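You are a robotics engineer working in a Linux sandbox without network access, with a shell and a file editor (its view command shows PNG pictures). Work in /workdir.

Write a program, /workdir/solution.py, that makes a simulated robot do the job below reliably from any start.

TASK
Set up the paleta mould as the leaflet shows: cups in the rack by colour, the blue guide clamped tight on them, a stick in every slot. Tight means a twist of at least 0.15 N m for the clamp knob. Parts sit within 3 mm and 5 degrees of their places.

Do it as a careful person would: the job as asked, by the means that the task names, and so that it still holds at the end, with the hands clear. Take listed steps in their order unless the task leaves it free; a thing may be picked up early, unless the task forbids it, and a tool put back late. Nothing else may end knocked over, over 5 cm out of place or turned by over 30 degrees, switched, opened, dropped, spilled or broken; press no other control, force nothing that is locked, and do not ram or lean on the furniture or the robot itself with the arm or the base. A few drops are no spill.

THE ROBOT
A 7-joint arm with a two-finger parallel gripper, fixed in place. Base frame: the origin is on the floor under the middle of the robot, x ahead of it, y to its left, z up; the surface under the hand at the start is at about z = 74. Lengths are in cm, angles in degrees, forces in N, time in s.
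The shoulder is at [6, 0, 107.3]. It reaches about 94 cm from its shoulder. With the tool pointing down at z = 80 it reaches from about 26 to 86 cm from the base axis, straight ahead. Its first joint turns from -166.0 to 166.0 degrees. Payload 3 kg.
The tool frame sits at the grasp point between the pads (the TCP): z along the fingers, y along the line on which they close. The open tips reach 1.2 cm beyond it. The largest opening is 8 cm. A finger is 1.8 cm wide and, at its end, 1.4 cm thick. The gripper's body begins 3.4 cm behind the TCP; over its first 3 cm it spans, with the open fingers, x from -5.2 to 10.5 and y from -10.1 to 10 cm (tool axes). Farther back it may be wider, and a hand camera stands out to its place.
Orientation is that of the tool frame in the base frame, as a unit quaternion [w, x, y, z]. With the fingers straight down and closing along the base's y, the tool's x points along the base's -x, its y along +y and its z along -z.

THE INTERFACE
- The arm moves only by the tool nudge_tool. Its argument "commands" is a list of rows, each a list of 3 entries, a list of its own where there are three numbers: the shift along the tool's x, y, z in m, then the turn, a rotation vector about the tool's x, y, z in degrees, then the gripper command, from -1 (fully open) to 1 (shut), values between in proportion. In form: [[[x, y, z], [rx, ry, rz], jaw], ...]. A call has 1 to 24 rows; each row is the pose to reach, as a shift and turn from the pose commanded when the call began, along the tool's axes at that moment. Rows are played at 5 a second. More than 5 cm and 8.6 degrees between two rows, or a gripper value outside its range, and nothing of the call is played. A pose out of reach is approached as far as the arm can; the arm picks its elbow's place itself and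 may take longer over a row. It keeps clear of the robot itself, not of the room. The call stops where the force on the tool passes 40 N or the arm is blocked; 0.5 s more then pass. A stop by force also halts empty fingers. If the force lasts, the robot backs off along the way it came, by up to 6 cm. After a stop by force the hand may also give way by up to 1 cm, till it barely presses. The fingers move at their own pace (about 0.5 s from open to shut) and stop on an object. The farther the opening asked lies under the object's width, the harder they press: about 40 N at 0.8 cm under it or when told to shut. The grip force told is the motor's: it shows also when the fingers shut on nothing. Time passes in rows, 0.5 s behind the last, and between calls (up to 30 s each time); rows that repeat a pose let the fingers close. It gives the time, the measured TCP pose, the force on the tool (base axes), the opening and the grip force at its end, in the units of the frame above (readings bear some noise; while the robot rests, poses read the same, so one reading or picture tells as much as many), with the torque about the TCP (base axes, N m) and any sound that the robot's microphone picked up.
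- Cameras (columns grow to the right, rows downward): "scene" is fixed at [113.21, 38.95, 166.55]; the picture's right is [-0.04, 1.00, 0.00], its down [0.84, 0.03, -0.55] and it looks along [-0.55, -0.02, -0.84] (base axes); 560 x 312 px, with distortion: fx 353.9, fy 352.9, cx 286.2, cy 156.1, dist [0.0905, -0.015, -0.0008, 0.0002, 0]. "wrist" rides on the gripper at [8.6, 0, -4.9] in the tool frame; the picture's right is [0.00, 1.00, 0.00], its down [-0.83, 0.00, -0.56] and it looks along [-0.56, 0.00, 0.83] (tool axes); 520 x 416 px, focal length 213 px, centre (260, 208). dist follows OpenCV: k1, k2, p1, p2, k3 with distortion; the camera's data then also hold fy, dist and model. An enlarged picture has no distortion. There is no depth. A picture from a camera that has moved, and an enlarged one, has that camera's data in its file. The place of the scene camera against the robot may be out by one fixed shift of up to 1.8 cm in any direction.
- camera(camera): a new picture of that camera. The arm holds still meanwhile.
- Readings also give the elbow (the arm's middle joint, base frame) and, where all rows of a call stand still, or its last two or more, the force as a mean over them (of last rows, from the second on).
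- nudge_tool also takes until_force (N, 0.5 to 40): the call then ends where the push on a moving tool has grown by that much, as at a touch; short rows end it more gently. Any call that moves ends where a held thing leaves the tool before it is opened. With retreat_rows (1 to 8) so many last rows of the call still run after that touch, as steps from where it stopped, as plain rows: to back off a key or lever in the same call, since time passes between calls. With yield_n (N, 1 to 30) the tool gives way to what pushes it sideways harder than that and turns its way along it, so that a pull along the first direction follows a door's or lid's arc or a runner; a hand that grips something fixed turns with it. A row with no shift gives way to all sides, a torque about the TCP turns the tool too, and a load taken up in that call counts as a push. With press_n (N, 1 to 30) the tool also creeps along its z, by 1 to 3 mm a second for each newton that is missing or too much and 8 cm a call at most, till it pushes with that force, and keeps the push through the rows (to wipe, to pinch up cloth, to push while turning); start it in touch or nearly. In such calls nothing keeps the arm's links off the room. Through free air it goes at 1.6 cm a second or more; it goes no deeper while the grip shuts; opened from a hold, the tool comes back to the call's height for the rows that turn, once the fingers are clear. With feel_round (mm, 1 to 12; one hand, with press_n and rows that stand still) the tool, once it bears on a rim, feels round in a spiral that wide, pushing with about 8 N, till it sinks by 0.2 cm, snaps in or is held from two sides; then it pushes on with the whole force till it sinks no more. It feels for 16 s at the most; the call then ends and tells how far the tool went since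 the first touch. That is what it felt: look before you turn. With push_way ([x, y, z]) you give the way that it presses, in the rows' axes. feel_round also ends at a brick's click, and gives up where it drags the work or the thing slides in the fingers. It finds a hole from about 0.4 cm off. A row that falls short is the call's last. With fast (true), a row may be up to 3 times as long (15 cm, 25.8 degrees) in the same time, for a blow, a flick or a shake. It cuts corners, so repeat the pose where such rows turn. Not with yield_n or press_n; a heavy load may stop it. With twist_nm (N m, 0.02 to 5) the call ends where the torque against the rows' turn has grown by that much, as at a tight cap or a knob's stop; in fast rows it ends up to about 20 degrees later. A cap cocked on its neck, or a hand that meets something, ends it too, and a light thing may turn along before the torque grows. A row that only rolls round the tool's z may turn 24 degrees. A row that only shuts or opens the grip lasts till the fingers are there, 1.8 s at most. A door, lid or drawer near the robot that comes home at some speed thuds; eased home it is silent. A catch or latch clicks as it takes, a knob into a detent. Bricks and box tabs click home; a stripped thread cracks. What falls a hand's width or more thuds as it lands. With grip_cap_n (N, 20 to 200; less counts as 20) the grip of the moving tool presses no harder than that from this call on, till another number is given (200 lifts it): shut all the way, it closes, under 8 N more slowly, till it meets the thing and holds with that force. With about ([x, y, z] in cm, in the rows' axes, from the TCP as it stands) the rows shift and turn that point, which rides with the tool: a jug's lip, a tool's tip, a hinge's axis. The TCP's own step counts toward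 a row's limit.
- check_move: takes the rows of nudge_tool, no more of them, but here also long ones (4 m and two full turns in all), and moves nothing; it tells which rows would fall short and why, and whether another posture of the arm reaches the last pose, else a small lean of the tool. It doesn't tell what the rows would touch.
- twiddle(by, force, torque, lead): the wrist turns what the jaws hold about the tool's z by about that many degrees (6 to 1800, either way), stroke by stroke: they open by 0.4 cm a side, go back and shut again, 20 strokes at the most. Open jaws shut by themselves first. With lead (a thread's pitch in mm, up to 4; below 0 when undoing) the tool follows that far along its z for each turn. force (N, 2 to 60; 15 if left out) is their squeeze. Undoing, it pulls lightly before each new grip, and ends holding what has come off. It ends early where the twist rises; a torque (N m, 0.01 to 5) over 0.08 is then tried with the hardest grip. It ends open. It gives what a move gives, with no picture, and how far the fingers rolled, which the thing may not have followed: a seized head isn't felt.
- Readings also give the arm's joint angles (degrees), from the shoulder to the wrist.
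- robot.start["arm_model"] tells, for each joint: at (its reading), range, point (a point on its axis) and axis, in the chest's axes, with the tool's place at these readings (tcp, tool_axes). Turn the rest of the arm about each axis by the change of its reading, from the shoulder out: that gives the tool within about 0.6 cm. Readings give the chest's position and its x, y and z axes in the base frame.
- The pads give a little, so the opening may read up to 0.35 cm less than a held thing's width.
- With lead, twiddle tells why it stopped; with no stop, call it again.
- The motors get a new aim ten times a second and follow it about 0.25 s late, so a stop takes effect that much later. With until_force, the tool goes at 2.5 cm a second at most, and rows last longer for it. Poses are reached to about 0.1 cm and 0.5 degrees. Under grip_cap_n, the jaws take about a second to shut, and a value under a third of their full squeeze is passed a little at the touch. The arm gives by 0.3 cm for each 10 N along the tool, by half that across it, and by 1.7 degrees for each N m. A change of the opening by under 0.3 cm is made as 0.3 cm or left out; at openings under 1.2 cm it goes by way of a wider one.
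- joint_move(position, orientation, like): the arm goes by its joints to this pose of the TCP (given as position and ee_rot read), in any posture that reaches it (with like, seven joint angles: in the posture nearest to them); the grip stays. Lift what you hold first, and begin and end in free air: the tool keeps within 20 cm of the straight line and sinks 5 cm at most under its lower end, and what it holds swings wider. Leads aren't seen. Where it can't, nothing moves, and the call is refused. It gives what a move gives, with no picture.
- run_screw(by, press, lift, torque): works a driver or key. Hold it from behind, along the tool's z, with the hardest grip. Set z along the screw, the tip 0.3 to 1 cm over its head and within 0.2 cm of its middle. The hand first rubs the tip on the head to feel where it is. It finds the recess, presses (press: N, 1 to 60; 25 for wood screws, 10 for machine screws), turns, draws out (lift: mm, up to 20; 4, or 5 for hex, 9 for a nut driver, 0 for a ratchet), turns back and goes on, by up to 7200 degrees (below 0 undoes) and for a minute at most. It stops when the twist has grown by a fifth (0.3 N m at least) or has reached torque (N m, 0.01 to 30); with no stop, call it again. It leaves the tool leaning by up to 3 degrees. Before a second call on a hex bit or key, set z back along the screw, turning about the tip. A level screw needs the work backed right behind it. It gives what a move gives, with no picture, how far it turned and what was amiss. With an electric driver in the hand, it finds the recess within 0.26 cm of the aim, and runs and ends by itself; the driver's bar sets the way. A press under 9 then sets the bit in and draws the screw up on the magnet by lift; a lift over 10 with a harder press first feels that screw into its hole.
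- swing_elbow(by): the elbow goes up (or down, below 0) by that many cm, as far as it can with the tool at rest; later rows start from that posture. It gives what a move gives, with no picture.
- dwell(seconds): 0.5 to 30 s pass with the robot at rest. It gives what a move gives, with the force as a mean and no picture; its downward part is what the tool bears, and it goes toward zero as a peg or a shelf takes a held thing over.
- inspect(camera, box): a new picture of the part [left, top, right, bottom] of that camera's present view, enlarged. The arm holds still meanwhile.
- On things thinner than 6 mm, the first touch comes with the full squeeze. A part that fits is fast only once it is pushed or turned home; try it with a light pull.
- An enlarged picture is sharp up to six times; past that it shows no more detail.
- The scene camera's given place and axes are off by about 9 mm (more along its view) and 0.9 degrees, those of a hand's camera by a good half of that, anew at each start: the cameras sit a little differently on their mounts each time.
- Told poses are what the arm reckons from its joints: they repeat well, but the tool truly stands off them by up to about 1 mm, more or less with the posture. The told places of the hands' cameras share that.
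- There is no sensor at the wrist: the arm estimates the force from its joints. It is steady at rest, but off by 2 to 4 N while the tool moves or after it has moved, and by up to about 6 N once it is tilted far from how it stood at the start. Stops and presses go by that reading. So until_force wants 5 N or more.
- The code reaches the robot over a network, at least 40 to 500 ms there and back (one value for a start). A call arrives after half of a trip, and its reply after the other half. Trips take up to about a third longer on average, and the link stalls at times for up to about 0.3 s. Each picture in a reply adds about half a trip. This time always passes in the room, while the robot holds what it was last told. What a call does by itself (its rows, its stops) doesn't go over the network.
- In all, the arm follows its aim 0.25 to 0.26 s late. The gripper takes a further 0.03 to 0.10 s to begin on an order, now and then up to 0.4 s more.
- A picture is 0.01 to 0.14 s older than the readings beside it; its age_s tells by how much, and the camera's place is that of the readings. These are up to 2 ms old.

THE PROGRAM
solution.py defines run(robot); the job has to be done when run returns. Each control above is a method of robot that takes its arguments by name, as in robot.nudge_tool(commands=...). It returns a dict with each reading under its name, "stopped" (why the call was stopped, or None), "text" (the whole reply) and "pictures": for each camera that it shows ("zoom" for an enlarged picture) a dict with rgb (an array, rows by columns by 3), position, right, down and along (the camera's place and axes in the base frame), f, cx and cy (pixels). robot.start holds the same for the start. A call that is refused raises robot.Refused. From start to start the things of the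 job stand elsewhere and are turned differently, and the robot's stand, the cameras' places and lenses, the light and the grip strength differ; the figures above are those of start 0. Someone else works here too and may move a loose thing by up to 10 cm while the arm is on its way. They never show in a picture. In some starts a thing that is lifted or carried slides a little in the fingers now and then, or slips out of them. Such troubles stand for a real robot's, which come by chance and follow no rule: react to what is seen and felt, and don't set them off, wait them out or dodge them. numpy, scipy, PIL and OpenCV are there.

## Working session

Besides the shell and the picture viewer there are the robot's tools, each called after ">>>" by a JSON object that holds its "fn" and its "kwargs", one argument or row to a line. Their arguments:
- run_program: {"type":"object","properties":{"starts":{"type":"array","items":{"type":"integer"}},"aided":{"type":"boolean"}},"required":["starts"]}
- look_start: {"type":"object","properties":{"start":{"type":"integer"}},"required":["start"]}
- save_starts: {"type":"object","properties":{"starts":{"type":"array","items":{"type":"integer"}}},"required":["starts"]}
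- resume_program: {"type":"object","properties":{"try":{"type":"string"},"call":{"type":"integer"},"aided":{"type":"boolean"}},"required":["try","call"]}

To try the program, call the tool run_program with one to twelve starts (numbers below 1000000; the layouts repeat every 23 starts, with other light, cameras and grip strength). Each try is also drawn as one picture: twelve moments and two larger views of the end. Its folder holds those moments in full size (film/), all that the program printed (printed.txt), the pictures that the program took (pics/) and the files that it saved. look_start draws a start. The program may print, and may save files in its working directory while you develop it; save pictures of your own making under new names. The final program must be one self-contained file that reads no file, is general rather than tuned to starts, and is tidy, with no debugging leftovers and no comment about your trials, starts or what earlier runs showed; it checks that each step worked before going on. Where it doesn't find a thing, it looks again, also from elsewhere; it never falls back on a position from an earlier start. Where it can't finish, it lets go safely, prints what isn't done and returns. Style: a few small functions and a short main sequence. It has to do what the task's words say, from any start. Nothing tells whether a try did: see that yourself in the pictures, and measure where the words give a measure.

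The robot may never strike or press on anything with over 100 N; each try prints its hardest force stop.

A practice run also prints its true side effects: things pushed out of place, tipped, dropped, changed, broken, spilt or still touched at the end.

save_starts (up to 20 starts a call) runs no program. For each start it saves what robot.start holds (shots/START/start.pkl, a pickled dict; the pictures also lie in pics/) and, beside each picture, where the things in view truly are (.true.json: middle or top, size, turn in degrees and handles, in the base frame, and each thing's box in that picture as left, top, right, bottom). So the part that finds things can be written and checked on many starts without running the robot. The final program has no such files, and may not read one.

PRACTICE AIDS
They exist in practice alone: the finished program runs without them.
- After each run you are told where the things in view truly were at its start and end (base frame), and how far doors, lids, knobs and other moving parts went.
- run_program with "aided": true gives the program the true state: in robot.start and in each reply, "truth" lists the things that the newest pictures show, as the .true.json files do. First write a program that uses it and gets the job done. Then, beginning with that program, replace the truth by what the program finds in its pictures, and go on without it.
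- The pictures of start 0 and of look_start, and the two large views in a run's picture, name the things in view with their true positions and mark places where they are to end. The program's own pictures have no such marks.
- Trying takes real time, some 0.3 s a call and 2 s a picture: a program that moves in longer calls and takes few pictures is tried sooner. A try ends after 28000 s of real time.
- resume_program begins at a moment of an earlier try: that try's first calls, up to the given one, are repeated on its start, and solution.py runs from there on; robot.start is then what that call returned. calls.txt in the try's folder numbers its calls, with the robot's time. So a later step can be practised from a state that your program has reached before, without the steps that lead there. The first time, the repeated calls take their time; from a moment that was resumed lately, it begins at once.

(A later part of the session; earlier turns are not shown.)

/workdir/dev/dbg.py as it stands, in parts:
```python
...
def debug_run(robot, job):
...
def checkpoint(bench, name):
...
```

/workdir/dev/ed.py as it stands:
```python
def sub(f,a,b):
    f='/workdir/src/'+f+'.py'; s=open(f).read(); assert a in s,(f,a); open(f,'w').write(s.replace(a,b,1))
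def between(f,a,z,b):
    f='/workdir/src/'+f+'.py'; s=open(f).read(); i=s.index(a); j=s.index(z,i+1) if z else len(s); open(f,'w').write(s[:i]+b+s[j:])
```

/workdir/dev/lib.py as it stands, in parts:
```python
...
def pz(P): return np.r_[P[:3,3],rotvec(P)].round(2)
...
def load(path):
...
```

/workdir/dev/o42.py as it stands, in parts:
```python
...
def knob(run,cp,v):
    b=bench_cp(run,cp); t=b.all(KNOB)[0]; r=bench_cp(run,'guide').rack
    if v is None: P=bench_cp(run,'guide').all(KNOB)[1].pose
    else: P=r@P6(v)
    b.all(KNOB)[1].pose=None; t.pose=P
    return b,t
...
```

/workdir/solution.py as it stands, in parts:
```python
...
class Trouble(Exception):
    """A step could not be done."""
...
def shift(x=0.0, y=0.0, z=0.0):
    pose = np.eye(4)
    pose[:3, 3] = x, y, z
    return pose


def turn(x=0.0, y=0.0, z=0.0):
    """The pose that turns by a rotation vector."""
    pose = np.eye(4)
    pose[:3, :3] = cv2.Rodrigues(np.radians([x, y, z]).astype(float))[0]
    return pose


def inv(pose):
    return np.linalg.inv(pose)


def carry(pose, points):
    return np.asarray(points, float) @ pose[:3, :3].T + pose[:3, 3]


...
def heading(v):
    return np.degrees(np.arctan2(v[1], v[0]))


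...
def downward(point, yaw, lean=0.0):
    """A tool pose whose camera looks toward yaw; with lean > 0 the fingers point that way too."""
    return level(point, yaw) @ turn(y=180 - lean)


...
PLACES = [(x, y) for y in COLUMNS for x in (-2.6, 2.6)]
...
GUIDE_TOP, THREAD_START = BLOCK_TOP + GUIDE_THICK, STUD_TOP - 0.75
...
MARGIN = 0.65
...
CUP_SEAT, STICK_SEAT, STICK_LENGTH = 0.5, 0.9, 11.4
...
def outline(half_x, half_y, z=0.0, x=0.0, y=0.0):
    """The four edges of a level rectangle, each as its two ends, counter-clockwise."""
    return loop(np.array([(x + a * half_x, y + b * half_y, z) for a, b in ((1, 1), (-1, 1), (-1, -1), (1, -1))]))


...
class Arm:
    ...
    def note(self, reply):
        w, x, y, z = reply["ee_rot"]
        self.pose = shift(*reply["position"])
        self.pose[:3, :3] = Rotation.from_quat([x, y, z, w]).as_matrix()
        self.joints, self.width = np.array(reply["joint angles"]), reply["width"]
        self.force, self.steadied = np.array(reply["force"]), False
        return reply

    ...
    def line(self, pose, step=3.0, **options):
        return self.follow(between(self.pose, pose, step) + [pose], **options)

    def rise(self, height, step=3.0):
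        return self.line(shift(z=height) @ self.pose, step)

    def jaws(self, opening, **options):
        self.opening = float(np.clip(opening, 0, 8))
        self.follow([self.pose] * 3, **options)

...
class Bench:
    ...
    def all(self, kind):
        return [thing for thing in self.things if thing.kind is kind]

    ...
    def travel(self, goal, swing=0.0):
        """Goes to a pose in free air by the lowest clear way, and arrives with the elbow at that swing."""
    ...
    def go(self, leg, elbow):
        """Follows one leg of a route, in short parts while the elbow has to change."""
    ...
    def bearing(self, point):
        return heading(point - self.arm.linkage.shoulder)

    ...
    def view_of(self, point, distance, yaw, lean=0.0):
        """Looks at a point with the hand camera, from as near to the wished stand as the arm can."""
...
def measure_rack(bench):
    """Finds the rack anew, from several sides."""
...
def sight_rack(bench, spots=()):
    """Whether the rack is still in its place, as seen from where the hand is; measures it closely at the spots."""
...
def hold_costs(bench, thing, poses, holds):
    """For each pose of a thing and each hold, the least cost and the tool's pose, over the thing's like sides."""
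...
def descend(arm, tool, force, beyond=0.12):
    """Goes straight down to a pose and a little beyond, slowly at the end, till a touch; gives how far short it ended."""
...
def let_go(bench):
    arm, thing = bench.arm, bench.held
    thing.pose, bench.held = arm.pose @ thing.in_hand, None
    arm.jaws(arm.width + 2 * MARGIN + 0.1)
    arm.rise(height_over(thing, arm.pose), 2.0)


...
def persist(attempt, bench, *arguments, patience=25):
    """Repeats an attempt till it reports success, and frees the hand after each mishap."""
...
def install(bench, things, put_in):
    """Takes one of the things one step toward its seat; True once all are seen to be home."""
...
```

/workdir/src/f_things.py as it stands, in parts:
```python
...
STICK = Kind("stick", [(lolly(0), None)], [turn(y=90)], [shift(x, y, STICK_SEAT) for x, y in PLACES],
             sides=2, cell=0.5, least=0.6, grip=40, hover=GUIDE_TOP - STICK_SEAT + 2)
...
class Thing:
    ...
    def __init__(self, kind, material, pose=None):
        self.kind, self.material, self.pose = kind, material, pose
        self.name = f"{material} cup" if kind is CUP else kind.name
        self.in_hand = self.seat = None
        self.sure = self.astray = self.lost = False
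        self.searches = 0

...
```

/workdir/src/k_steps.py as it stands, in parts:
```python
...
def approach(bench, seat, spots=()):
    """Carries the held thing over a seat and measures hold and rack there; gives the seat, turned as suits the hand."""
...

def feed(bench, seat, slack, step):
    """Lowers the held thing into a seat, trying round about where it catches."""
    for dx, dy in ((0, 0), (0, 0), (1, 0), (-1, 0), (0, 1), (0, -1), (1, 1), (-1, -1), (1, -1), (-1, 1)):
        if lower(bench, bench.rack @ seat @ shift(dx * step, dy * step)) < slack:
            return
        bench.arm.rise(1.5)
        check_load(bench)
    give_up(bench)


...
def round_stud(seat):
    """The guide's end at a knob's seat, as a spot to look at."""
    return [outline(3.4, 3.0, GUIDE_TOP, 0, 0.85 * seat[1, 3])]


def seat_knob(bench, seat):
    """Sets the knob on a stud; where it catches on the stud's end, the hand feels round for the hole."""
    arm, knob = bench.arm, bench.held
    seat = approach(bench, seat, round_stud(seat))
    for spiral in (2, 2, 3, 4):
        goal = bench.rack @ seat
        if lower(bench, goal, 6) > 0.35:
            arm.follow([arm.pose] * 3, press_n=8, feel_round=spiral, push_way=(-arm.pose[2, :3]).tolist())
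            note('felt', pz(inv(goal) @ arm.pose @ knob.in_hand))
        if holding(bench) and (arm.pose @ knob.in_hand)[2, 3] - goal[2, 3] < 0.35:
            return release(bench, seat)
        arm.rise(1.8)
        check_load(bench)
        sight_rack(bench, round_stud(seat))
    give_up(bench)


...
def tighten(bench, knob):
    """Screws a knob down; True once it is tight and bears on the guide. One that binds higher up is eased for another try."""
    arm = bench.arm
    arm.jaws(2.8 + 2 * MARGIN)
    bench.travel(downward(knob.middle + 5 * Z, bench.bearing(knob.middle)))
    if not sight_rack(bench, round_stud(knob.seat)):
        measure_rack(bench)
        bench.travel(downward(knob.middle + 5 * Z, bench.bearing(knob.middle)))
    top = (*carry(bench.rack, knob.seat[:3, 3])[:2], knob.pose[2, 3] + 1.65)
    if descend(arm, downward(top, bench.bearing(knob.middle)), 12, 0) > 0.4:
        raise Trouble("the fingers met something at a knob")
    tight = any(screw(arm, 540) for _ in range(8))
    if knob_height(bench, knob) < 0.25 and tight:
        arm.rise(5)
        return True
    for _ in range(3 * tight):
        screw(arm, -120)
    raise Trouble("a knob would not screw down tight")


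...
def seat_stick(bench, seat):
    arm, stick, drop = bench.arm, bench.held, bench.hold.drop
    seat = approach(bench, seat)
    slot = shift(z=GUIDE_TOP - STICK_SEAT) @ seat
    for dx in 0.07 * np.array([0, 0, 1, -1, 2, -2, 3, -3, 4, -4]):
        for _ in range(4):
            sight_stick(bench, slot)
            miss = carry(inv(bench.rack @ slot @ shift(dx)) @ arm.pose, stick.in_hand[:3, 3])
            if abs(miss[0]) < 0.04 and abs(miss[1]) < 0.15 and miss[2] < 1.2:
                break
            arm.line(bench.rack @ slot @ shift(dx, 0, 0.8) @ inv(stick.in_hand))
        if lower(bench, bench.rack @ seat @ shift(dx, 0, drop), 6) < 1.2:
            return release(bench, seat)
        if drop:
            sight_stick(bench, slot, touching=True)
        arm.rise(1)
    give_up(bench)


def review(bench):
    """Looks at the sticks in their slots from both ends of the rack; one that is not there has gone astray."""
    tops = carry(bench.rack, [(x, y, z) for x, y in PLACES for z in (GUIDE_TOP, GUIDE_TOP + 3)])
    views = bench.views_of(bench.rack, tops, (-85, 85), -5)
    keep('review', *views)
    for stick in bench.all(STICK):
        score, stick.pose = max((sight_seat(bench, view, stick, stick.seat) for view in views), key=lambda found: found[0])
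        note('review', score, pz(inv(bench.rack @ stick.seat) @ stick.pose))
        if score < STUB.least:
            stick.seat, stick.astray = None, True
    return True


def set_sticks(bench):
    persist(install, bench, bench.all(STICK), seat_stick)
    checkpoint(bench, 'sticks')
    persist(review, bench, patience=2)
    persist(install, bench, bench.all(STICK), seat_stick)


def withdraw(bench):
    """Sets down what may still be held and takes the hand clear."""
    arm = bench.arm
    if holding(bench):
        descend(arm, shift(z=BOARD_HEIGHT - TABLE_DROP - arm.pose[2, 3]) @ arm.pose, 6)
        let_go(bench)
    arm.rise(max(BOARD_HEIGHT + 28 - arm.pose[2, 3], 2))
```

```bash
cd /workdir && cat src/h_find.py
```

```text
# ---------------------------------------------------------------- finding everything

RACK_VIEWS = [((8, 0, 3), 28, 0, 0), ((8, -7, 3), 26, 60, 0), ((8, 7, 3), 26, -60, 0), ((6, 0, 3), 30, 0, -22)]
WIDE_VIEWS = [((14, 20, 0), 34, -50, -5), ((14, 16, 0), 34, 50, -5),
              ((5, -28, 3), 34, 65, -5), ((5, -32, 3), 34, 0, -12), ((5, -34, 3), 34, -65, -5)]
FAR_VIEWS = [((x, y, 0), 40, yaw, -8) for x, y in ((15, -45), (20, -5), (15, 40), (-12, 25)) for yaw in (-45, 45)]
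CLOSE_VIEWS = [(-55, 0), (0, -25), (55, 0), (100, 15), (140, 0), (-110, 15)]
RACK_SHARE = 0.42


def tour(bench, stands):
    for point, distance, yaw, lean in stands:
        yield bench.view_of(carry(bench.board, point), distance, yaw, lean)


def first_look(bench):
    """Places the board and the leaflet roughly, by the scene camera or else by the hand's from high up; gives that view."""
    arm = bench.arm
    arm.straighten()
    for bearing in (None, 45, 0, 90):
        if bearing is not None:
            arm.rise(max(126 - arm.pose[2, 3], 0))
            arm.line(downward(carry(turn(z=bearing), (62, 0, 126)), bearing, -24))
        for camera in ("scene", "wrist")[:1 if bearing is None else 2]:
            view = arm.look(camera)
            bench.board = bench.rack = find_board(view)
            bench.leaflet = None if bench.board is None else find_leaflet(view, bench.board)
            if bench.leaflet is not None:
                bench.holder = bench.board @ shift(*HOLDER_PLACE)
                return view
    raise Trouble("the board and the leaflet were not found")


def measure_guide(bench):
    """Tours the board and calibrates the hand camera on the guide; gives the guide's pose and the views."""
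    arm, near = bench.arm, bench.board @ shift(*GUIDE_PLACE)
    for _ in range(3):
        dotted, guesses, views, arm.skew["wrist"] = [], [], [], np.eye(4)
        for view in tour(bench, RACK_VIEWS + WIDE_VIEWS):
            if not views:
                balance(view, bench.board)
            views.append(view)
            guess = spot_guide(view, near) if view.sees(carry(near, DOTS)).mean() > 0.9 else None
            if guess is not None:
                dotted.append(arm.zoom(view, carry(guess, 1.15 * DOTS), 12))
                guesses.append(match_dots(dotted[-1], guess))
        guide = calibrate(arm, dotted, guesses, [])
        guide = None if guide is None else calibrate(arm, dotted, [guide] * len(dotted), views)
        keep('dotted', *dotted), keep('wide', *views), LOG.update(guide=guide)
        if guide is not None:
            return guide, views
    raise Trouble("the guide was not found")


def measure_fixtures(bench, first, views):
    """Measures board, rack, holder and leaflet, and corrects the scene camera's place by them."""
    arm, rough = bench.arm, bench.board
    guesses = [rough @ shift(x, y) for x in (-2, 0, 2) for y in np.arange(-7.5, 8, 2.5)]
    bench.board = best_fit(views, guesses, fixed(BOARD_EDGES, "warm"), (2, 2, 0, 0, 0, 2), (3, 1.5, 0.8, 0.4, 0.2))[0]
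    guesses = [bench.board @ shift(*HOLDER_PLACE) @ shift(y=y) for y in np.arange(-2, 2.1, 0.5)]
    bench.holder = best_fit(views, guesses, fixed(HOLDER_EDGES), (1, 1, 0, 0, 0, 2), (0.8, 0.4, 0.2))[0]
    bench.rack, share = find_rack(views[:len(RACK_VIEWS)], bench.board)
    if share < RACK_SHARE:
        measure_rack(bench)
    rack_edges, scene = carry(inv(bench.board) @ bench.rack, RACK_EDGES), arm.look("scene")
    balance(scene, bench.board)
    seen, _ = best_fit([scene, arm.zoom(scene, carry(bench.rack, RACK_EDGES), 20)], [rough, bench.board],
                       lambda view, pose: [(BOARD_EDGES, "warm"), (rack_edges, "any")], (2, 2, 3, 1, 1, 1), (1.5, 1, 0.5, 0.3, 0.2))
    arm.skew["scene"] = inv(scene.told) @ bench.board @ inv(seen) @ scene.pose
    bench.leaflet = fit([first] + views[-3:], bench.board @ inv(rough) @ bench.leaflet, fixed(LEAFLET_EDGES),
                        (2, 2, 0, 0, 0, 4), (2.5, 1.5, 0.8, 0.4))[0]
    keep('scene', first, scene)
    note('board', pz(bench.board), 'rack', pz(inv(bench.board) @ bench.rack), share, 'skew', pz(arm.skew['wrist']), 'leaflet', pz(inv(bench.board) @ bench.leaflet), 'holder', pz(inv(bench.board) @ bench.holder))


def covered(bench):
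    return any(guide.done for guide in bench.all(GUIDE))


def measure_rack(bench):
    """Finds the rack anew, from several sides."""
    views = list(tour(bench, RACK_VIEWS))
    pose, share = (find_covered_rack if covered(bench) else find_rack)(views, bench.rack)
    keep('racks', *views)
    note('RACK', share, pz(inv(bench.rack) @ pose))
    if share < RACK_SHARE - 0.1:
        raise Trouble("the rack was not found")
    bench.move_rack(pose)


def sight_rack(bench, spots=()):
    """Whether the rack is still in its place, as seen from where the hand is; measures it closely at the spots."""
    view, shape = bench.arm.look(), covered_rack_shape if covered(bench) else rack_shape
    pose, share = fit([view], bench.rack, shape, (0.3, 0.3, 0, 0, 0, 0.5), (0.6, 0.4, 0.25, 0.15, 0.1))
    note('sight', share, pz(inv(bench.rack) @ pose)[[0, 1, 5]])
    if share < RACK_SHARE - 0.07 or apart(pose, bench.rack) > 0.4:
        return False
    if spots:
        close = [bench.arm.zoom(view, carry(bench.rack, points), 15) for points in spots]
        pose, _ = fit(close, bench.rack, shape, (0.15, 0.15, 0, 0, 0, 0.3), (0.3, 0.2, 0.12, 0.08))
        note('close', pz(inv(bench.rack) @ pose)[[0, 1, 5]])
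        bench.move_rack(pose)
    return True


def seek(bench, thing, views, middle, half, ruled_out=()):
    """Puts a thing where the views show it best, if they do; a faint stick will do as a lead, or after searches in vain."""
    thing.pose, kind = None, thing.kind
    boxes = bench.obstacles()
    others = [other.pose for other in bench.all(kind) if other.pose is not None]
    taken = [box(other, *kind.boxes[0]) for other in others] + list(ruled_out)
    if kind is GUIDE:
        fits = search_guide(views, thing, level(middle, heading(bench.rack[:3, 0])), half)
    elif kind is STICK:
        walls = [box(bench.holder, *HOLDER), box(bench.rack, (-4.5, -15.3, 0), (4.5, 15.3, 10))]
        fits = search_stick(views, boxes, walls, taken + [box(bench.board, *corners) for corners in SUPPORTS], middle, half)
    else:
        floors = boxes[:2] + [box(bench.rack, *RACK_BOXES[1]), box(bench.holder, *HOLDER)]
        floors += [box(guide.pose, *GUIDE.boxes[0]) for guide in bench.all(GUIDE) if guide.pose is not None]
        fits = search(views, thing, floors, boxes[2:] + taken, middle, half)
    fits = [(score, pose) for score, pose in fits
            if clearance(boxes, [shift(z=-0.6) @ pose], kind.balls)[0] < 0 < distance_to(taken, carry(pose, kind.middle))
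            and all(kind.depth(carry(inv(other) @ pose, kind.inside)).max() < 0.2 for other in others)]
    for seat in bench.free_seats(thing):
        if np.abs(carry(bench.rack, seat[:3, 3]) - middle)[:2].max() < half:
            score, pose = settle(views, thing.seated, bench.rack @ seat, (0.15, 0.15, 0.5, 1, 1, 1))
            fits.append((score + 0.05, pose))
    score, pose = max(fits, key=lambda found: found[0], default=(0.0, None))
    note('seek', thing.material, half, score, None if pose is None else pz(inv(bench.rack) @ pose))
    if score > kind.least - (0.18 if half > 10 else 0.05 * min(thing.searches, 2)) * (kind is STICK):
        thing.pose = pose
    return thing.pose is not None


def read_pockets(bench):
    """Measures the sticks that stand in the holder; one that should be there and is not is astray. Gives the views."""
    points = carry(bench.holder, [(x, y, z) for x, y in POCKETS for z in (3, STICK_LENGTH)])
    views = bench.views_of(bench.holder, points, (-70, -25, 25, 70), 5)
    poses = []
    for x, y in POCKETS:
        guesses = [bench.holder @ shift(x, y) @ turn(y=lean) for lean in (-1.5, 0, 1.5)]
        pose, share = best_fit(views, guesses, Thing(STICK, "any").shape, (0.1, 0.1, 0.05, 1.5, 1.5, 1), (0.4, 0.25, 0.15, 0.1, 0.07), shift(z=1.5))
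        note('pocket', share, pz(inv(bench.holder @ shift(x, y)) @ pose))
        if share > 0.35:
            poses.append(pose)
    keep('pockets', *views)
    for stick in sorted(bench.all(STICK), key=lambda stick: stick.astray):
        if stick.astray or not (stick.done or stick.fallen or stick.lost):
            poses.sort(key=lambda pose: 0 if stick.astray else -apart(pose, stick.pose))
            stick.sure = bool(poses) and (stick.astray or apart(poses[-1], stick.pose) < 1)
            stick.pose, stick.astray = poses.pop() if stick.sure else stick.pose, not stick.sure
    return views


def inspect_round(bench, thing, ruled_out):
    """Looks at a thing's place from several sides and follows it if it is near by; True once it is measured."""
    origin, wide = thing.middle, []
    for attempt in range(4):
        pose, middle, wide, close = thing.pose, thing.middle, wide[:4], []
        frame = ring(8, 8, 0, 8) if thing.kind is STICK else 1.25 * (carry(pose, thing.kind.corners) - middle)
        for yaw, lean in CLOSE_VIEWS[:6 if thing.kind is STICK else 3]:
            view = bench.view_of(middle, 22, yaw, lean)
            wide += [view] * (lean <= 0)
            close.append(bench.arm.zoom(view, middle + frame, 12))
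        keep('located', *close), keep('around', *wide[-4:])
        if seek(bench, thing, close, middle, 7, ruled_out):
            if np.linalg.norm(thing.middle - middle) < 1.5:
                return True
            if thing.kind is STICK:
                continue
        elif attempt:
            ruled_out.append(box(pose, thing.kind.low, thing.kind.high))
        if not seek(bench, thing, wide, origin, 20, ruled_out):
            break
    return False


def locate(bench, thing):
    """Finds a thing from close by: where it was last, else anywhere on the table."""
    lead = thing.pose
    thing.astray, thing.lost = thing.astray or thing.lost, False
    if thing.kind is STICK and apart(lead, bench.holder) < 22 and (thing.astray or not thing.fallen):
        views = read_pockets(bench)
        if thing.sure:
            return
        if not seek(bench, thing, views, carry(bench.holder, 3 * Z), 10):
            thing.pose = lead
    thing.astray, ruled_out = True, []
    for stands in (None, RACK_VIEWS[1:3] + WIDE_VIEWS, FAR_VIEWS):
        if stands:
            views = list(tour(bench, stands)) + [bench.arm.look("scene")]
            seek(bench, thing, views, carry(bench.board, (8, 0, 0)), 62, ruled_out)
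        if thing.pose is not None and inspect_round(bench, thing, ruled_out):
            thing.sure, thing.astray = True, False
            return
    thing.pose, thing.astray, thing.lost, thing.searches = lead, False, True, thing.searches + 1
    raise Lost(f"a {thing.name} was not found")


def survey(bench):
    """Finds the fixtures and lists the loose parts."""
    first = first_look(bench)
    guide, views = measure_guide(bench)
    measure_fixtures(bench, first, views)
    bench.things = [Thing(GUIDE, "blue", guide)] + [Thing(STICK, "stick", bench.holder @ shift(x, y)) for x, y in POCKETS]
    bench.things[0].sure = True
    note('guide', pz(inv(bench.rack) @ guide))
    for thing in [Thing(CUP, colour) for colour in 2 * COLOURS] + [Thing(KNOB, "knob") for _ in STUDS]:
        bench.things.append(thing)
        seen, middle = (views[-3:], (5, -33, 0)) if thing.kind is CUP else (views[:-3], (15, 18, 0))
        thing.astray = not seek(bench, thing, seen, carry(bench.board, middle), 32)
        thing.sure = thing.kind is CUP and not thing.astray and thing.pose[2, 2] > 0.9
    checkpoint(bench, 'survey')
    return True


def take_stock(bench, wanted=None):
    """Finds whatever has strayed, and the wanted thing if its pose is not sure."""
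    for thing in bench.things:
        if thing.astray or (thing is wanted and not thing.sure):
            locate(bench, thing)
    return True
```

```bash
cd /workdir && cp -r src src_bak3 && cp solution.py final_v1.py && python3 - <<'E'
import sys; sys.path.insert(0,'dev')
from ed import *
sub('src/f_things.py',"self.sure = self.astray = self.lost = False","self.sure = self.astray = self.lost = self.straight = False")
sub('src/k_steps.py','''def feed(bench, seat, slack, step):''','''def hover_over(bench, tool, spots):
    """Takes the empty hand over a pose in the rack's frame, and measures the rack there."""
    bench.travel(shift(z=5) @ bench.rack @ tool)
    if not sight_rack(bench, spots):
        measure_rack(bench)
        bench.travel(shift(z=5) @ bench.rack @ tool)


def feed(bench, seat, slack, step):''')
sub('src/k_steps.py','''    bench.travel(downward(knob.middle + 5 * Z, bench.bearing(knob.middle)))
    if not sight_rack(bench, round_stud(knob.seat)):
        measure_rack(bench)
        bench.travel(downward(knob.middle + 5 * Z, bench.bearing(knob.middle)))
''','''    hover_over(bench, inv(bench.rack) @ downward(knob.middle, bench.bearing(knob.middle)), round_stud(knob.seat))
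''')
sub('src/k_steps.py','''    arm, stick, drop = bench.arm, bench.held, bench.hold.drop
    seat = approach(bench, seat)
''','''    arm, stick, drop = bench.arm, bench.held, bench.hold.drop
    stick.straight, seat = False, approach(bench, seat)
''')
sub('src/k_steps.py','''< 1.2:
            return release(bench, seat)
        if drop:''','''< 1.2:
            stick.straight = not drop
            return release(bench, seat)
        if drop:''')
sub('src/k_steps.py','''def review(bench):''','''def pinch(bench, stick, width):
    """Shuts the fingers across that width on the top of a seated stick, which brings it in line with them, and lets go."""
    arm, holds = bench.arm, [hold for hold in STICK.holds if hold.width == width and hold.drop < 2]
    (costs,), (tools,) = hold_costs(bench, stick, [bench.rack @ stick.seat], holds)
    if not np.isfinite(costs.min()):
        raise Trouble("a seated stick is out of reach")
    tool = inv(bench.rack) @ tools[costs.argmin()]
    arm.jaws(width + 2 * MARGIN)
    hover_over(bench, tool, [outline(3, 3, GUIDE_TOP, *stick.seat[:2, 3])])
    if descend(arm, bench.rack @ tool, 8, 0) > 0.4:
        raise Trouble("the fingers met something at a seated stick")
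    arm.jaws(0, grip_cap_n=STICK.grip)
    note('PINCH', width, arm.width, pz(tool), pz(inv(bench.rack @ tool) @ arm.pose), arm.force)
    if arm.width < width / 3:
        stick.seat, stick.astray = None, True
        raise Trouble("a stick is not in its slot")
    arm.jaws(width + 2 * MARGIN)
    arm.rise(5)


def place_stick(bench):
    """Takes one stick a step toward its slot; True once all stand straight. One that slid home is pinched by its edges, then its faces."""
    if not install(bench, bench.all(STICK), seat_stick):
        return False
    for stick in bench.all(STICK):
        if not stick.straight:
            pinch(bench, stick, 1.0)
            pinch(bench, stick, 0.2)
            stick.straight = True
    return True


def review(bench):''')
sub('src/k_steps.py','''    persist(install, bench, bench.all(STICK), seat_stick)
    checkpoint(bench, 'sticks')
    persist(review, bench, patience=2)
    persist(install, bench, bench.all(STICK), seat_stick)''','''    persist(place_stick, bench)
    checkpoint(bench, 'sticks')
    persist(review, bench, patience=2)
    persist(place_stick, bench)''')
E
cat > dev/t16.py <<'E'

_release = release
RNG = np.random.default_rng(3)
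def release(bench, seat):
    stick, arm = bench.held, bench.arm
    if stick.kind is STICK:
        arm.rise(0.3)
        pivot = bench.rack @ shift(z=GUIDE_TOP - 0.4 - STICK_SEAT) @ seat
        arm.line(pivot @ turn(RNG.uniform(-6, 6), RNG.uniform(-3, 3), RNG.choice([-5, 5])) @ inv(pivot) @ arm.pose)
        stick.straight = False
        let_go(bench)
        stick.seat, stick.pose, stick.sure = seat, bench.rack @ seat, True
    else:
        _release(bench, seat)

def report(bench, tag):
    bench.view_of(carry(bench.rack, (0, 0, 10)), 30, 80, 0)
    for t in OUT[1].truth:
        if 'stick' in t['name']:
            p = carry(inv(bench.rack), np.array(t['centre'], float))
            d = min((p[:2] - q for q in np.array(PLACES)), key=np.linalg.norm)
            note('TRUE', tag, (p[:2] - d).round(1), d, p[2], (t['yaw'] - heading(bench.rack[:3, 1]) + 90) % 180 - 90, t['tilt'])

def job(bench):
    persist(install, bench, bench.all(STICK), seat_stick)
    report(bench, 'before')
    checkpoint(bench, 'crooked')
    set_sticks(bench)
    report(bench, 'after')
    withdraw(bench)

def run(robot):
    debug_run(robot, job)
E
ls runs/04[0-4]*/knobs.cp | tail -8; dev/mk t16 runs/044_start56/knobs.cp
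```

```text
runs/042_start62/knobs.cp
runs/042_start65/knobs.cp
runs/042_start68/knobs.cp
runs/043_start61/knobs.cp
runs/043_start63/knobs.cp
runs/044_start56/knobs.cp
runs/044_start79/knobs.cp
runs/044_start86/knobs.cp
call 493Traceback (most recent call last):
  File "<stdin>", line 3, in <module>
  File "/workdir/dev/ed.py", line 2, in sub
    f='/workdir/src/'+f+'.py'; s=open(f).read(); assert a in s,(f,a); open(f,'w').write(s.replace(a,b,1))
                                 ~~~~^^^
FileNotFoundError: [Errno 2] No such file or directory: '/workdir/src/src/f_things.py.py'
```

```bash
cd /workdir && python3 - <<'E'
import sys; sys.path.insert(0,'dev')
from ed import *
sub('f_things',"self.sure = self.astray = self.lost = False","self.sure = self.astray = self.lost = self.straight = False")
sub('k_steps','''def feed(bench, seat, slack, step):''','''def hover_over(bench, tool, spots):
    """Takes the empty hand over a pose in the rack's frame, and measures the rack there."""
    bench.travel(shift(z=5) @ bench.rack @ tool)
    if not sight_rack(bench, spots):
        measure_rack(bench)
        bench.travel(shift(z=5) @ bench.rack @ tool)


def feed(bench, seat, slack, step):''')
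sub('k_steps','''    bench.travel(downward(knob.middle + 5 * Z, bench.bearing(knob.middle)))
    if not sight_rack(bench, round_stud(knob.seat)):
        measure_rack(bench)
        bench.travel(downward(knob.middle + 5 * Z, bench.bearing(knob.middle)))
''','''    hover_over(bench, inv(bench.rack) @ downward(knob.middle, bench.bearing(knob.middle)), round_stud(knob.seat))
''')
sub('k_steps','''    arm, stick, drop = bench.arm, bench.held, bench.hold.drop
    seat = approach(bench, seat)
''','''    arm, stick, drop = bench.arm, bench.held, bench.hold.drop
    stick.straight = False
    seat = approach(bench, seat)
''')
sub('k_steps','''< 1.2:
            return release(bench, seat)
        if drop:''','''< 1.2:
            stick.straight = not drop
            return release(bench, seat)
        if drop:''')
sub('k_steps','''def review(bench):''','''def pinch(bench, stick, width):
    """Shuts the fingers across that width on the top of a seated stick, which brings it in line with them, and lets go."""
    arm, holds = bench.arm, [hold for hold in STICK.holds if hold.width == width and hold.drop < 2]
    (costs,), (tools,) = hold_costs(bench, stick, [bench.rack @ stick.seat], holds)
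    if not np.isfinite(costs.min()):
        raise Trouble("a seated stick is out of reach")
    tool = inv(bench.rack) @ tools[costs.argmin()]
    arm.jaws(width + 2 * MARGIN)
    hover_over(bench, tool, [outline(3, 3, GUIDE_TOP, *stick.seat[:2, 3])])
    if descend(arm, bench.rack @ tool, 8, 0) > 0.4:
        raise Trouble("the fingers met something at a seated stick")
    arm.jaws(0, grip_cap_n=STICK.grip)
    note('PINCH', width, arm.width, pz(tool), pz(inv(bench.rack @ tool) @ arm.pose), arm.force)
    if arm.width < width / 3:
        stick.seat, stick.astray = None, True
        raise Trouble("a stick is not in its slot")
    arm.jaws(width + 2 * MARGIN)
    arm.rise(5)


def place_stick(bench):
    """Takes one stick a step toward its slot; True once all stand straight. One that slid home is pinched by its edges, then its faces."""
    if not install(bench, bench.all(STICK), seat_stick):
        return False
    for stick in bench.all(STICK):
        if not stick.straight:
            pinch(bench, stick, 1.0)
            pinch(bench, stick, 0.2)
            stick.straight = True
    return True


def review(bench):''')
sub('k_steps','''    persist(install, bench, bench.all(STICK), seat_stick)
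    checkpoint(bench, 'sticks')
    persist(review, bench, patience=2)
    persist(install, bench, bench.all(STICK), seat_stick)''','''    persist(place_stick, bench)
    checkpoint(bench, 'sticks')
    persist(review, bench, patience=2)
    persist(place_stick, bench)''')
E
dev/mk t16 runs/044_start56/knobs.cp
```

```text
call 493
```

>>> {"fn": "resume_program", "kwargs": {
  "try": "044_start56",
  "call": 493,
  "aided": true
}}

```text
start 56: the program ran to its end; ended at 1683 s after 480 calls; force stops 0; side effects: none; picture: runs/059_start56/film.png
truly, at the start (base frame, cm): red paleta cup middle [33.5, 60.5, 79.6], turned -180.0 degrees; paleta stick middle [-17.5, 62.3, 80.9], turned 180.0 degrees; red paleta cup middle [43.0, 76.4, 79.6], turned -179.0 degrees; paleta stick middle [-17.5, 56.3, 80.9], turned 180.0 degrees; yellow paleta cup middle [27.7, 55.0, 79.6], turned 98.0 degrees; paleta stick middle [-21.7, 62.3, 80.9], turned 180.0 degrees; yellow paleta cup middle [28.2, 67.9, 79.6], turned 77.0 degrees; paleta stick middle [-21.7, 56.3, 80.9], turned 180.0 degrees; green paleta cup middle [34.5, 78.2, 79.6], turned 177.0 degrees; paleta stick middle [-25.9, 62.3, 80.9], turned 180.0 degrees; green paleta cup middle [36.7, 50.5, 79.6], turned -121.0 degrees; paleta stick middle [-25.9, 56.3, 80.9], turned 180.0 degrees; purple paleta cup middle [25.5, 60.5, 79.6], turned -180.0 degrees; paleta stick middle [-30.1, 62.3, 80.9], turned 180.0 degrees; purple paleta cup middle [44.2, 58.7, 79.6], turned 97.0 degrees; paleta stick middle [-30.1, 56.3, 80.9], turned 180.0 degrees
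truly, at the end (base frame, cm): red paleta cup middle [15.3, 59.5, 80.1], turned 180.0 degrees; paleta stick middle [3.1, 59.7, 81.8], turned -180.0 degrees; red paleta cup middle [15.4, 54.4, 80.1], turned -1.0 degrees; paleta stick middle [9.2, 59.6, 81.8], turned 179.0 degrees; yellow paleta cup middle [9.1, 54.3, 80.1], turned 180.0 degrees; paleta stick middle [3.0, 54.5, 81.8], turned 180.0 degrees; yellow paleta cup middle [9.1, 59.6, 80.1], turned -180.0 degrees; paleta stick middle [15.5, 59.5, 81.8], turned 180.0 degrees; green paleta cup middle [3.0, 59.5, 80.1], turned 0.0 degrees; paleta stick middle [-3.1, 59.6, 81.8], turned 180.0 degrees; green paleta cup middle [3.0, 54.4, 80.1], turned 0.0 degrees; paleta stick middle [9.4, 54.4, 81.8], turned 180.0 degrees; purple paleta cup middle [-3.3, 54.3, 80.1], turned 180.0 degrees; paleta stick middle [15.6, 54.4, 81.8], turned 180.0 degrees; purple paleta cup middle [-3.3, 59.6, 80.1], turned 180.0 degrees; paleta stick middle [-3.2, 54.5, 81.8], turned 180.0 degrees
```

```bash
cd /workdir && R=$(ls -d runs/* | tail -1); echo $R; grep -E 'TRUE|PINCH|TROUBLE|CHECK|!|Error|END' $R/out.txt | cut -c1-190
```

```text
runs/059_start56
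[796] TRUE before [2.6 3.1] [0.03 0.16] 6.6 5.18 3
[796] TRUE before [ 2.6 -3.1] [-0.05  0.16] 6.6 -4.82 1
[796] TRUE before [-2.6  3.1] [0.03 0.45] 6.6 -4.82 7
[796] TRUE before [ 2.6 -9.3] [0.07 0.16] 6.6 -3.82 4
[796] TRUE before [2.6 9.3] [0.11 0.16] 6.6 5.18 2
[796] TRUE before [-2.6 -3.1] [-0.05 -0.05] 6.6 -4.82 1
[796] TRUE before [-2.6 -9.3] [-0.03 -0.05] 6.6 -4.82 0
[796] TRUE before [-2.6  9.3] [ 0.01 -0.15] 6.6 -4.82 4
[796] CHECKPOINT crooked
[811] PINCH 1.0 0.92 [  2.6  -3.1  11.9   0.  180.   -0. ] [ 0.07 -0.04 -0.04  0.16 -0.   -0.18] [-1.4  0.9  1. ]
[822] PINCH 0.2 0.13 [   2.6    -3.4    12.    119.84 -119.84   14.71] [-0.07 -0.03  0.01 -0.55  0.25 -0.02] [-1.1 -0.9  0.9]
[831] PINCH 1.0 0.92 [  2.6   3.1  11.9  -0.  180.   -0. ] [ 0.04 -0.03  0.03 -0.08 -0.08 -0.01] [ 0.3  1.8 -0.2]
[841] PINCH 0.2 0.13 [   2.6     3.4    12.   -119.84  119.84   14.71] [-0.01  0.   -0.04 -0.05  0.22 -0.22] [-0.7  0.6 -1.1]
[851] PINCH 1.0 0.92 [  2.6  -9.3  11.9  -0.  180.    0. ] [-0.03  0.    0.    0.08  0.08  0.4 ] [-1.1  1.9  1.5]
[861] PINCH 0.2 0.13 [   2.6    -9.3    12.   -127.28  127.28    0.  ] [-0.09  0.02  0.04 -0.23 -0.11 -0.1 ] [ 0.5 -0.2  0.6]
[870] PINCH 1.0 0.92 [ -2.6   3.1  11.9  -0.  180.   -0. ] [-0.02 -0.05 -0.01 -0.08 -0.08  0.18] [-0.2  2.   1.9]
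[881] PINCH 0.2 0.13 [  -2.6     3.4    12.   -119.84  119.84   14.71] [-0.01 -0.02 -0.05 -0.13 -0.01  0.08] [-0.4 -0.3  0.3]
[891] PINCH 1.0 0.92 [ -2.6  -3.1  11.9  -0.  180.   -0. ] [-0.01  0.06 -0.01  0.16 -0.16  0.2 ] [-2.4 -0.2  0.6]
[901] PINCH 0.2 0.13 [  -2.6    -3.4    12.    119.84 -119.84   14.71] [ 0.11  0.02 -0.04 -0.23  0.25  0.17] [-0.7  2.4 -0.1]
[910] PINCH 1.0 0.92 [  2.6   9.3  11.9  -0.  180.   -0. ] [-0.03  0.04 -0.05 -0.16 -0.16  0.21] [-0.3 -0.5  1.6]
[920] PINCH 0.2 0.13 [   2.6     9.3    12.   -127.28  127.28    0.  ] [ 0.01  0.02  0.06  0.23  0.23 -0.1 ] [ 1.2 -0.1  1.2]
[930] PINCH 1.0 0.92 [ -2.6   9.3  11.9  -0.  180.    0. ] [ 0.02 -0.01  0.04 -0.24 -0.24 -0.28] [-1.   1.2  0.5]
[940] PINCH 0.2 0.13 [  -2.6     9.3    12.   -127.28  127.28    0.  ] [ 0.01 -0.   -0.01  0.11  0.23 -0.16] [-0.5  0.8  0.3]
[950] PINCH 1.0 0.92 [ -2.6  -9.3  11.9   0.  180.   -0. ] [-0.02  0.04 -0.01 -0.08  0.08 -0.33] [-1.1 -0.4  0.1]
[960] PINCH 0.2 0.13 [  -2.6    -9.3    12.   -127.28  127.28    0.  ] [-0.01  0.03  0.02  0.46 -0.11  0.37] [-1.1  1.1 -1.6]
[962] CHECKPOINT sticks
[972] TRUE after [2.6 3.1] [0.07 0.06] 6.6 0.09 0
[972] TRUE after [ 2.6 -3.1] [-0.02  0.16] 6.6 -0.91 1
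[972] TRUE after [-2.6  3.1] [0.07 0.15] 6.6 0.09 1
[972] TRUE after [ 2.6 -9.3] [-0.11  0.06] 6.6 0.09 0
[972] TRUE after [2.6 9.3] [-0.04  0.06] 6.6 0.09 1
[972] TRUE after [-2.6 -3.1] [-0.02 -0.05] 6.6 0.09 0
[972] TRUE after [-2.6 -9.3] [-0.01 -0.05] 6.6 0.09 1
[972] TRUE after [-2.6  9.3] [0.06 0.15] 6.6 0.09 0
[973] END cpu 33.76 MB 178
```

```bash
cd /workdir && cat dev/shots.py | head -40; cat > dev/o57.py <<'E'
# group offsets of cups and sticks against the rack as first measured
import sys; sys.path.insert(0,'dev')
from lib import *
import os
names=set()
for f in sorted(glob.glob('runs/*/log.pkl')):
    r=f.split('/')[1]
    if not os.path.exists(f'runs/{r}/sticks.cp') or (len(sys.argv)>1 and r<sys.argv[1]): continue
    L=pickle.load(open(f,'rb'))
    T=L.get('truths')
    for n,tr in T: names|={t['name'] for t in tr}
    S=max(([t for t in tr if 'stick' in t['name'] and 81.3<t['centre'][2]<82.6] for n,tr in T[::-1][:6]),key=len)
    C=max(([t for t in tr if 'cup' in t['name'] and 80<t['centre'][2]<80.3] for n,tr in T[::-1][:6]),key=len)
    if len(S)<8 or len(C)<8: continue
    rack=L['rack']
    def offs(ts):
        P=carry(inv(rack),np.array([t['centre'] for t in ts],float))[:,:2]
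        return np.array([min((p-q for q in np.array(PLACES)),key=np.linalg.norm) for p in P])
    s,c=offs(S),offs(C)
    row=[r,'cups-est',c.mean(0).round(2),'sticks-est',s.mean(0).round(2),'sticks-cups',(s.mean(0)-c.mean(0)).round(2),'max',np.linalg.norm(s-c.mean(0),axis=1).max().round(2)]
    for cp in ('survey','cups','guide'):
        if os.path.exists(f'runs/{r}/{cp}.cp'):
            D=pickle.load(open(f'runs/{r}/{cp}.cp','rb')); row+=[cp,pz(inv(rack)@D['bench']['rack'])[:2]]
    print(*row)
print(names)
E
python3 dev/o57.py; sed -n '/^def rack_shape/,/^def find_rack/p;/^def covered_rack_shape/,/^$/p' src/e_survey.py
```

```text
import pickle, json, numpy as np, cv2
def truth(s):
    T={}
    for c in ('scene','wrist'):
        for t in json.load(open(f'/workdir/shots/{s}/pics/000_{c}.true.json'))['things']: T[(t['name'],tuple(t['centre']))]=t
    return list(T.values())
def board(s):
    st=[t for t in truth(s%23) if 'stick' in t['name'] and t['tilt']==2]
    c=np.mean([t['centre'] for t in st],0); yaw=st[0]['yaw']
    if s%23==14: c=np.array([-18.8,59.3,0])
    a=np.radians(yaw); U=np.array([np.cos(a),np.sin(a),0]); V=np.array([np.sin(a),-np.cos(a),0])
    return c*[1,1,0]-29.758*U-2.353*V,U,V
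def start(s): return pickle.load(open(f'/workdir/shots/{s}/start.pkl','rb'))
def proj(p,X):
    R=np.array([p['right'],p['down'],p['along']]).T; Y=(X-p['position'])@R
    x,y=Y[...,0]/Y[...,2],Y[...,1]/Y[...,2]
    k1,k2,p1,p2,k3=p.get('dist',np.zeros(5)); r=x*x+y*y; k=1+k1*r+k2*r*r+k3*r**3
    x,y=x*k+2*p1*x*y+p2*(r+2*x*x),y*k+p1*(r+2*y*y)+2*p2*x*y
    return np.stack([p['f']*x+p['cx']-.5,p.get('fy',p['f'])*y+p['cy']-.5],-1)
if __name__=='__main__':
    ims=[]
    for s in range(23):
        o,U,V=board(s); p=start(s)['pictures']['scene']; sc=3.6
        A,B=np.meshgrid(np.arange(-70,65,1/sc),np.arange(-30,45,1/sc))
        X=o+A[...,None]*U+B[...,None]*V+[0,0,75]
        uv=proj(p,X).astype(np.float32); im=cv2.remap(p['rgb'],uv[...,0],uv[...,1],cv2.INTER_CUBIC)
        r=np.hypot(X[...,0]-6,X[...,1])
        for rr,c in ((79,(255,255,0)),(88,(255,0,0))): im[abs(r-rr)<.15]=c
        for u in range(-70,65,10):
            for v in range(-30,45,10): cv2.circle(im,(int((u+70)*sc),int((v+30)*sc)),1,(255,0,255),-1)
        sh=np.array([6,0,0])-o
        cv2.putText(im,'%d sh %.1f %.1f'%(s,sh@U,sh@V),(250,15),0,.5,(255,255,255)); ims.append(im)
    ims.append(ims[0]*0)
    cv2.imwrite('/workdir/v/a.png',np.vstack([np.hstack(ims[i:i+4]) for i in range(0,24,4)])[...,::-1])
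def rack_shape(view, pose):
    """The edges of the rack's windows, end blocks and studs that neither a cup nor the guide covers."""
    points, ways = along(RACK_EDGES, 0.6)
    bare = view.sample(cv2.dilate(view.tint("cover"), np.ones((7, 7))), carry(pose, points)) < 0.5
    pieces = np.stack([points - 0.3 * ways, points + 0.3 * ways], 1)[bare]
    return [(pieces, "any")] + [(silhouette(view, pose, STUD + y * Y), "any") for y in STUDS]


def covered_rack_shape(view, pose):
def covered_rack_shape(view, pose):
    """The dots of the guide on the rack."""
    """The dots of the guide on the rack."""
    return [(GUIDE.marks + GUIDE_TOP * Z, "dark")]
    return [(GUIDE.marks + GUIDE_TOP * Z, "dark")]



def find_rack(views, near):Traceback (most recent call last):
  File "/workdir/dev/o57.py", line 11, in <module>
    for n,tr in T: names|={t['name'] for t in tr}
                ^
TypeError: 'NoneType' object is not iterable
```

```bash
cd /workdir && sed -i "s/^    T=L.get('truths')/    T=L.get('truths')\n    if not T: continue/" dev/o57.py && python3 dev/o57.py
```

```text
021_start6 cups-est [-0.01  0.04] sticks-est [-0.09 -0.05] sticks-cups [-0.09 -0.09] max 0.19 cups [0.01 0.09] guide [-0.  0.]
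028_start14 cups-est [0.04 0.07] sticks-est [ 0.03 -0.01] sticks-cups [-0.01 -0.08] max 0.24 survey [0.03 0.07] cups [0.1  0.04] guide [ 0.07 -0.06]
029_start18 cups-est [-0.07 -0.08] sticks-est [-0.03 -0.11] sticks-cups [ 0.04 -0.03] max 0.15 survey [ 0.3  -0.36] cups [ 0.3  -0.36] guide [ 0.29 -0.36]
034_start0 cups-est [0.05 0.1 ] sticks-est [-0.01  0.04] sticks-cups [-0.06 -0.06] max 0.21 survey [0.14 0.02] cups [0.14 0.02] guide [ 0.09 -0.07]
034_start21 cups-est [0.22 0.08] sticks-est [ 0.1  -0.03] sticks-cups [-0.11 -0.12] max 0.25 survey [0.29 0.12] cups [0.29 0.12] guide [0.26 0.01]
040_start12 cups-est [ 0.08 -0.03] sticks-est [0.03 0.03] sticks-cups [-0.05  0.06] max 0.15 survey [ 0.23 -0.17] cups [ 0.23 -0.17] guide [ 0.19 -0.11]
040_start13 cups-est [-0.02  0.26] sticks-est [-0.04  0.14] sticks-cups [-0.02 -0.12] max 0.22 survey [0.07 0.19] cups [0.07 0.19] guide [0.09 0.11]
040_start2 cups-est [-0.07  0.21] sticks-est [0.01 0.06] sticks-cups [ 0.08 -0.15] max 0.22 survey [0.08 0.13] cups [0.08 0.13] guide [0.09 0.02]
040_start8 cups-est [0.08 0.01] sticks-est [0.05 0.08] sticks-cups [-0.04  0.07] max 0.17 survey [0.06 0.01] cups [0.06 0.01] guide [ 0.09 -0.06]
041_start1 cups-est [0.08 0.05] sticks-est [0.07 0.11] sticks-cups [-0.01  0.06] max 0.12 survey [ 0.12 -0.1 ] cups [ 0.12 -0.1 ] guide [ 0.09 -0.03]
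041_start20 cups-est [0.14 0.14] sticks-est [0.09 0.07] sticks-cups [-0.05 -0.07] max 0.16 survey [0.12 0.16] cups [0.12 0.16] guide [0.1  0.02]
041_start3 cups-est [-0.13  0.18] sticks-est [-0.03  0.08] sticks-cups [ 0.1 -0.1] max 0.25 survey [-0.07  0.19] cups [-0.07  0.19] guide [-0.02  0.06]
041_start4 cups-est [-0.06  0.19] sticks-est [-0.04  0.07] sticks-cups [ 0.03 -0.12] max 0.21 survey [0.12 0.17] cups [0.12 0.17] guide [0.17 0.05]
041_start5 cups-est [-0.01  0.07] sticks-est [0.05 0.02] sticks-cups [ 0.06 -0.05] max 0.18 survey [-0.12  0.16] cups [-0.12  0.16] guide [-0.11  0.06]
041_start7 cups-est [0.16 0.11] sticks-est [ 0.07 -0.  ] sticks-cups [-0.09 -0.11] max 0.24 survey [0.28 0.2 ] cups [0.28 0.2 ] guide [0.2 0.1]
042_start52 cups-est [-0.01 -0.1 ] sticks-est [ 0.01 -0.1 ] sticks-cups [0.02 0.  ] max 0.15 survey [ 0.14 -0.18] cups [ 0.14 -0.18] guide [ 0.11 -0.2 ]
042_start57 cups-est [-0.09  0.13] sticks-est [-0.07  0.02] sticks-cups [ 0.02 -0.11] max 0.16 survey [-0.01  0.14] cups [-0.01  0.14] guide [-0.04  0.08]
042_start62 cups-est [-0.02  0.13] sticks-est [-0.03 -0.02] sticks-cups [-0.02 -0.14] max 0.24 survey [-0.04  0.2 ] cups [-0.04  0.2 ] guide [-0.04  0.08]
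042_start65 cups-est [-0.14  0.19] sticks-est [-0.07  0.06] sticks-cups [ 0.06 -0.13] max 0.19 survey [-0.13  0.11] cups [-0.13  0.11] guide [-0.1   0.01]
042_start68 cups-est [-0.1  0.2] sticks-est [-0.05  0.19] sticks-cups [ 0.05 -0.01] max 0.12 survey [0.09 0.13] cups [0.09 0.13] guide [0.13 0.2 ]
043_start61 cups-est [-0.01  0.18] sticks-est [-0.01  0.07] sticks-cups [ 0.   -0.11] max 0.23 survey [-0.04  0.24] cups [-0.04  0.24] guide [-0.05  0.13]
043_start63 cups-est [-0.02  0.17] sticks-est [-0.01  0.04] sticks-cups [ 0.01 -0.14] max 0.19 survey [0.05 0.18] cups [0.05 0.18] guide [0.03 0.03]
044_start56 cups-est [-0.08  0.24] sticks-est [0.   0.06] sticks-cups [ 0.09 -0.17] max 0.28 survey [-0.04  0.26] cups [-0.04  0.26] guide [-0.01  0.15]
044_start79 cups-est [0.04 0.08] sticks-est [-0.02 -0.08] sticks-cups [-0.06 -0.16] max 0.27 survey [0.17 0.15] cups [0.17 0.15] guide [0.17 0.08]
044_start86 cups-est [0.01 0.25] sticks-est [0.   0.11] sticks-cups [-0.01 -0.14] max 0.18 survey [0.12 0.15] cups [0.12 0.15] guide [0.15 0.05]
059_start56 cups-est [-0.07  0.22] sticks-est [0.   0.07] sticks-cups [ 0.08 -0.15] max 0.27
{'clamp knob', 'purple paleta cup', 'yellow paleta cup', 'red paleta cup', 'stick guide', 'leaflet', 'paleta rack', 'paleta stick', 'green paleta cup', 'paleta work board'}
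```

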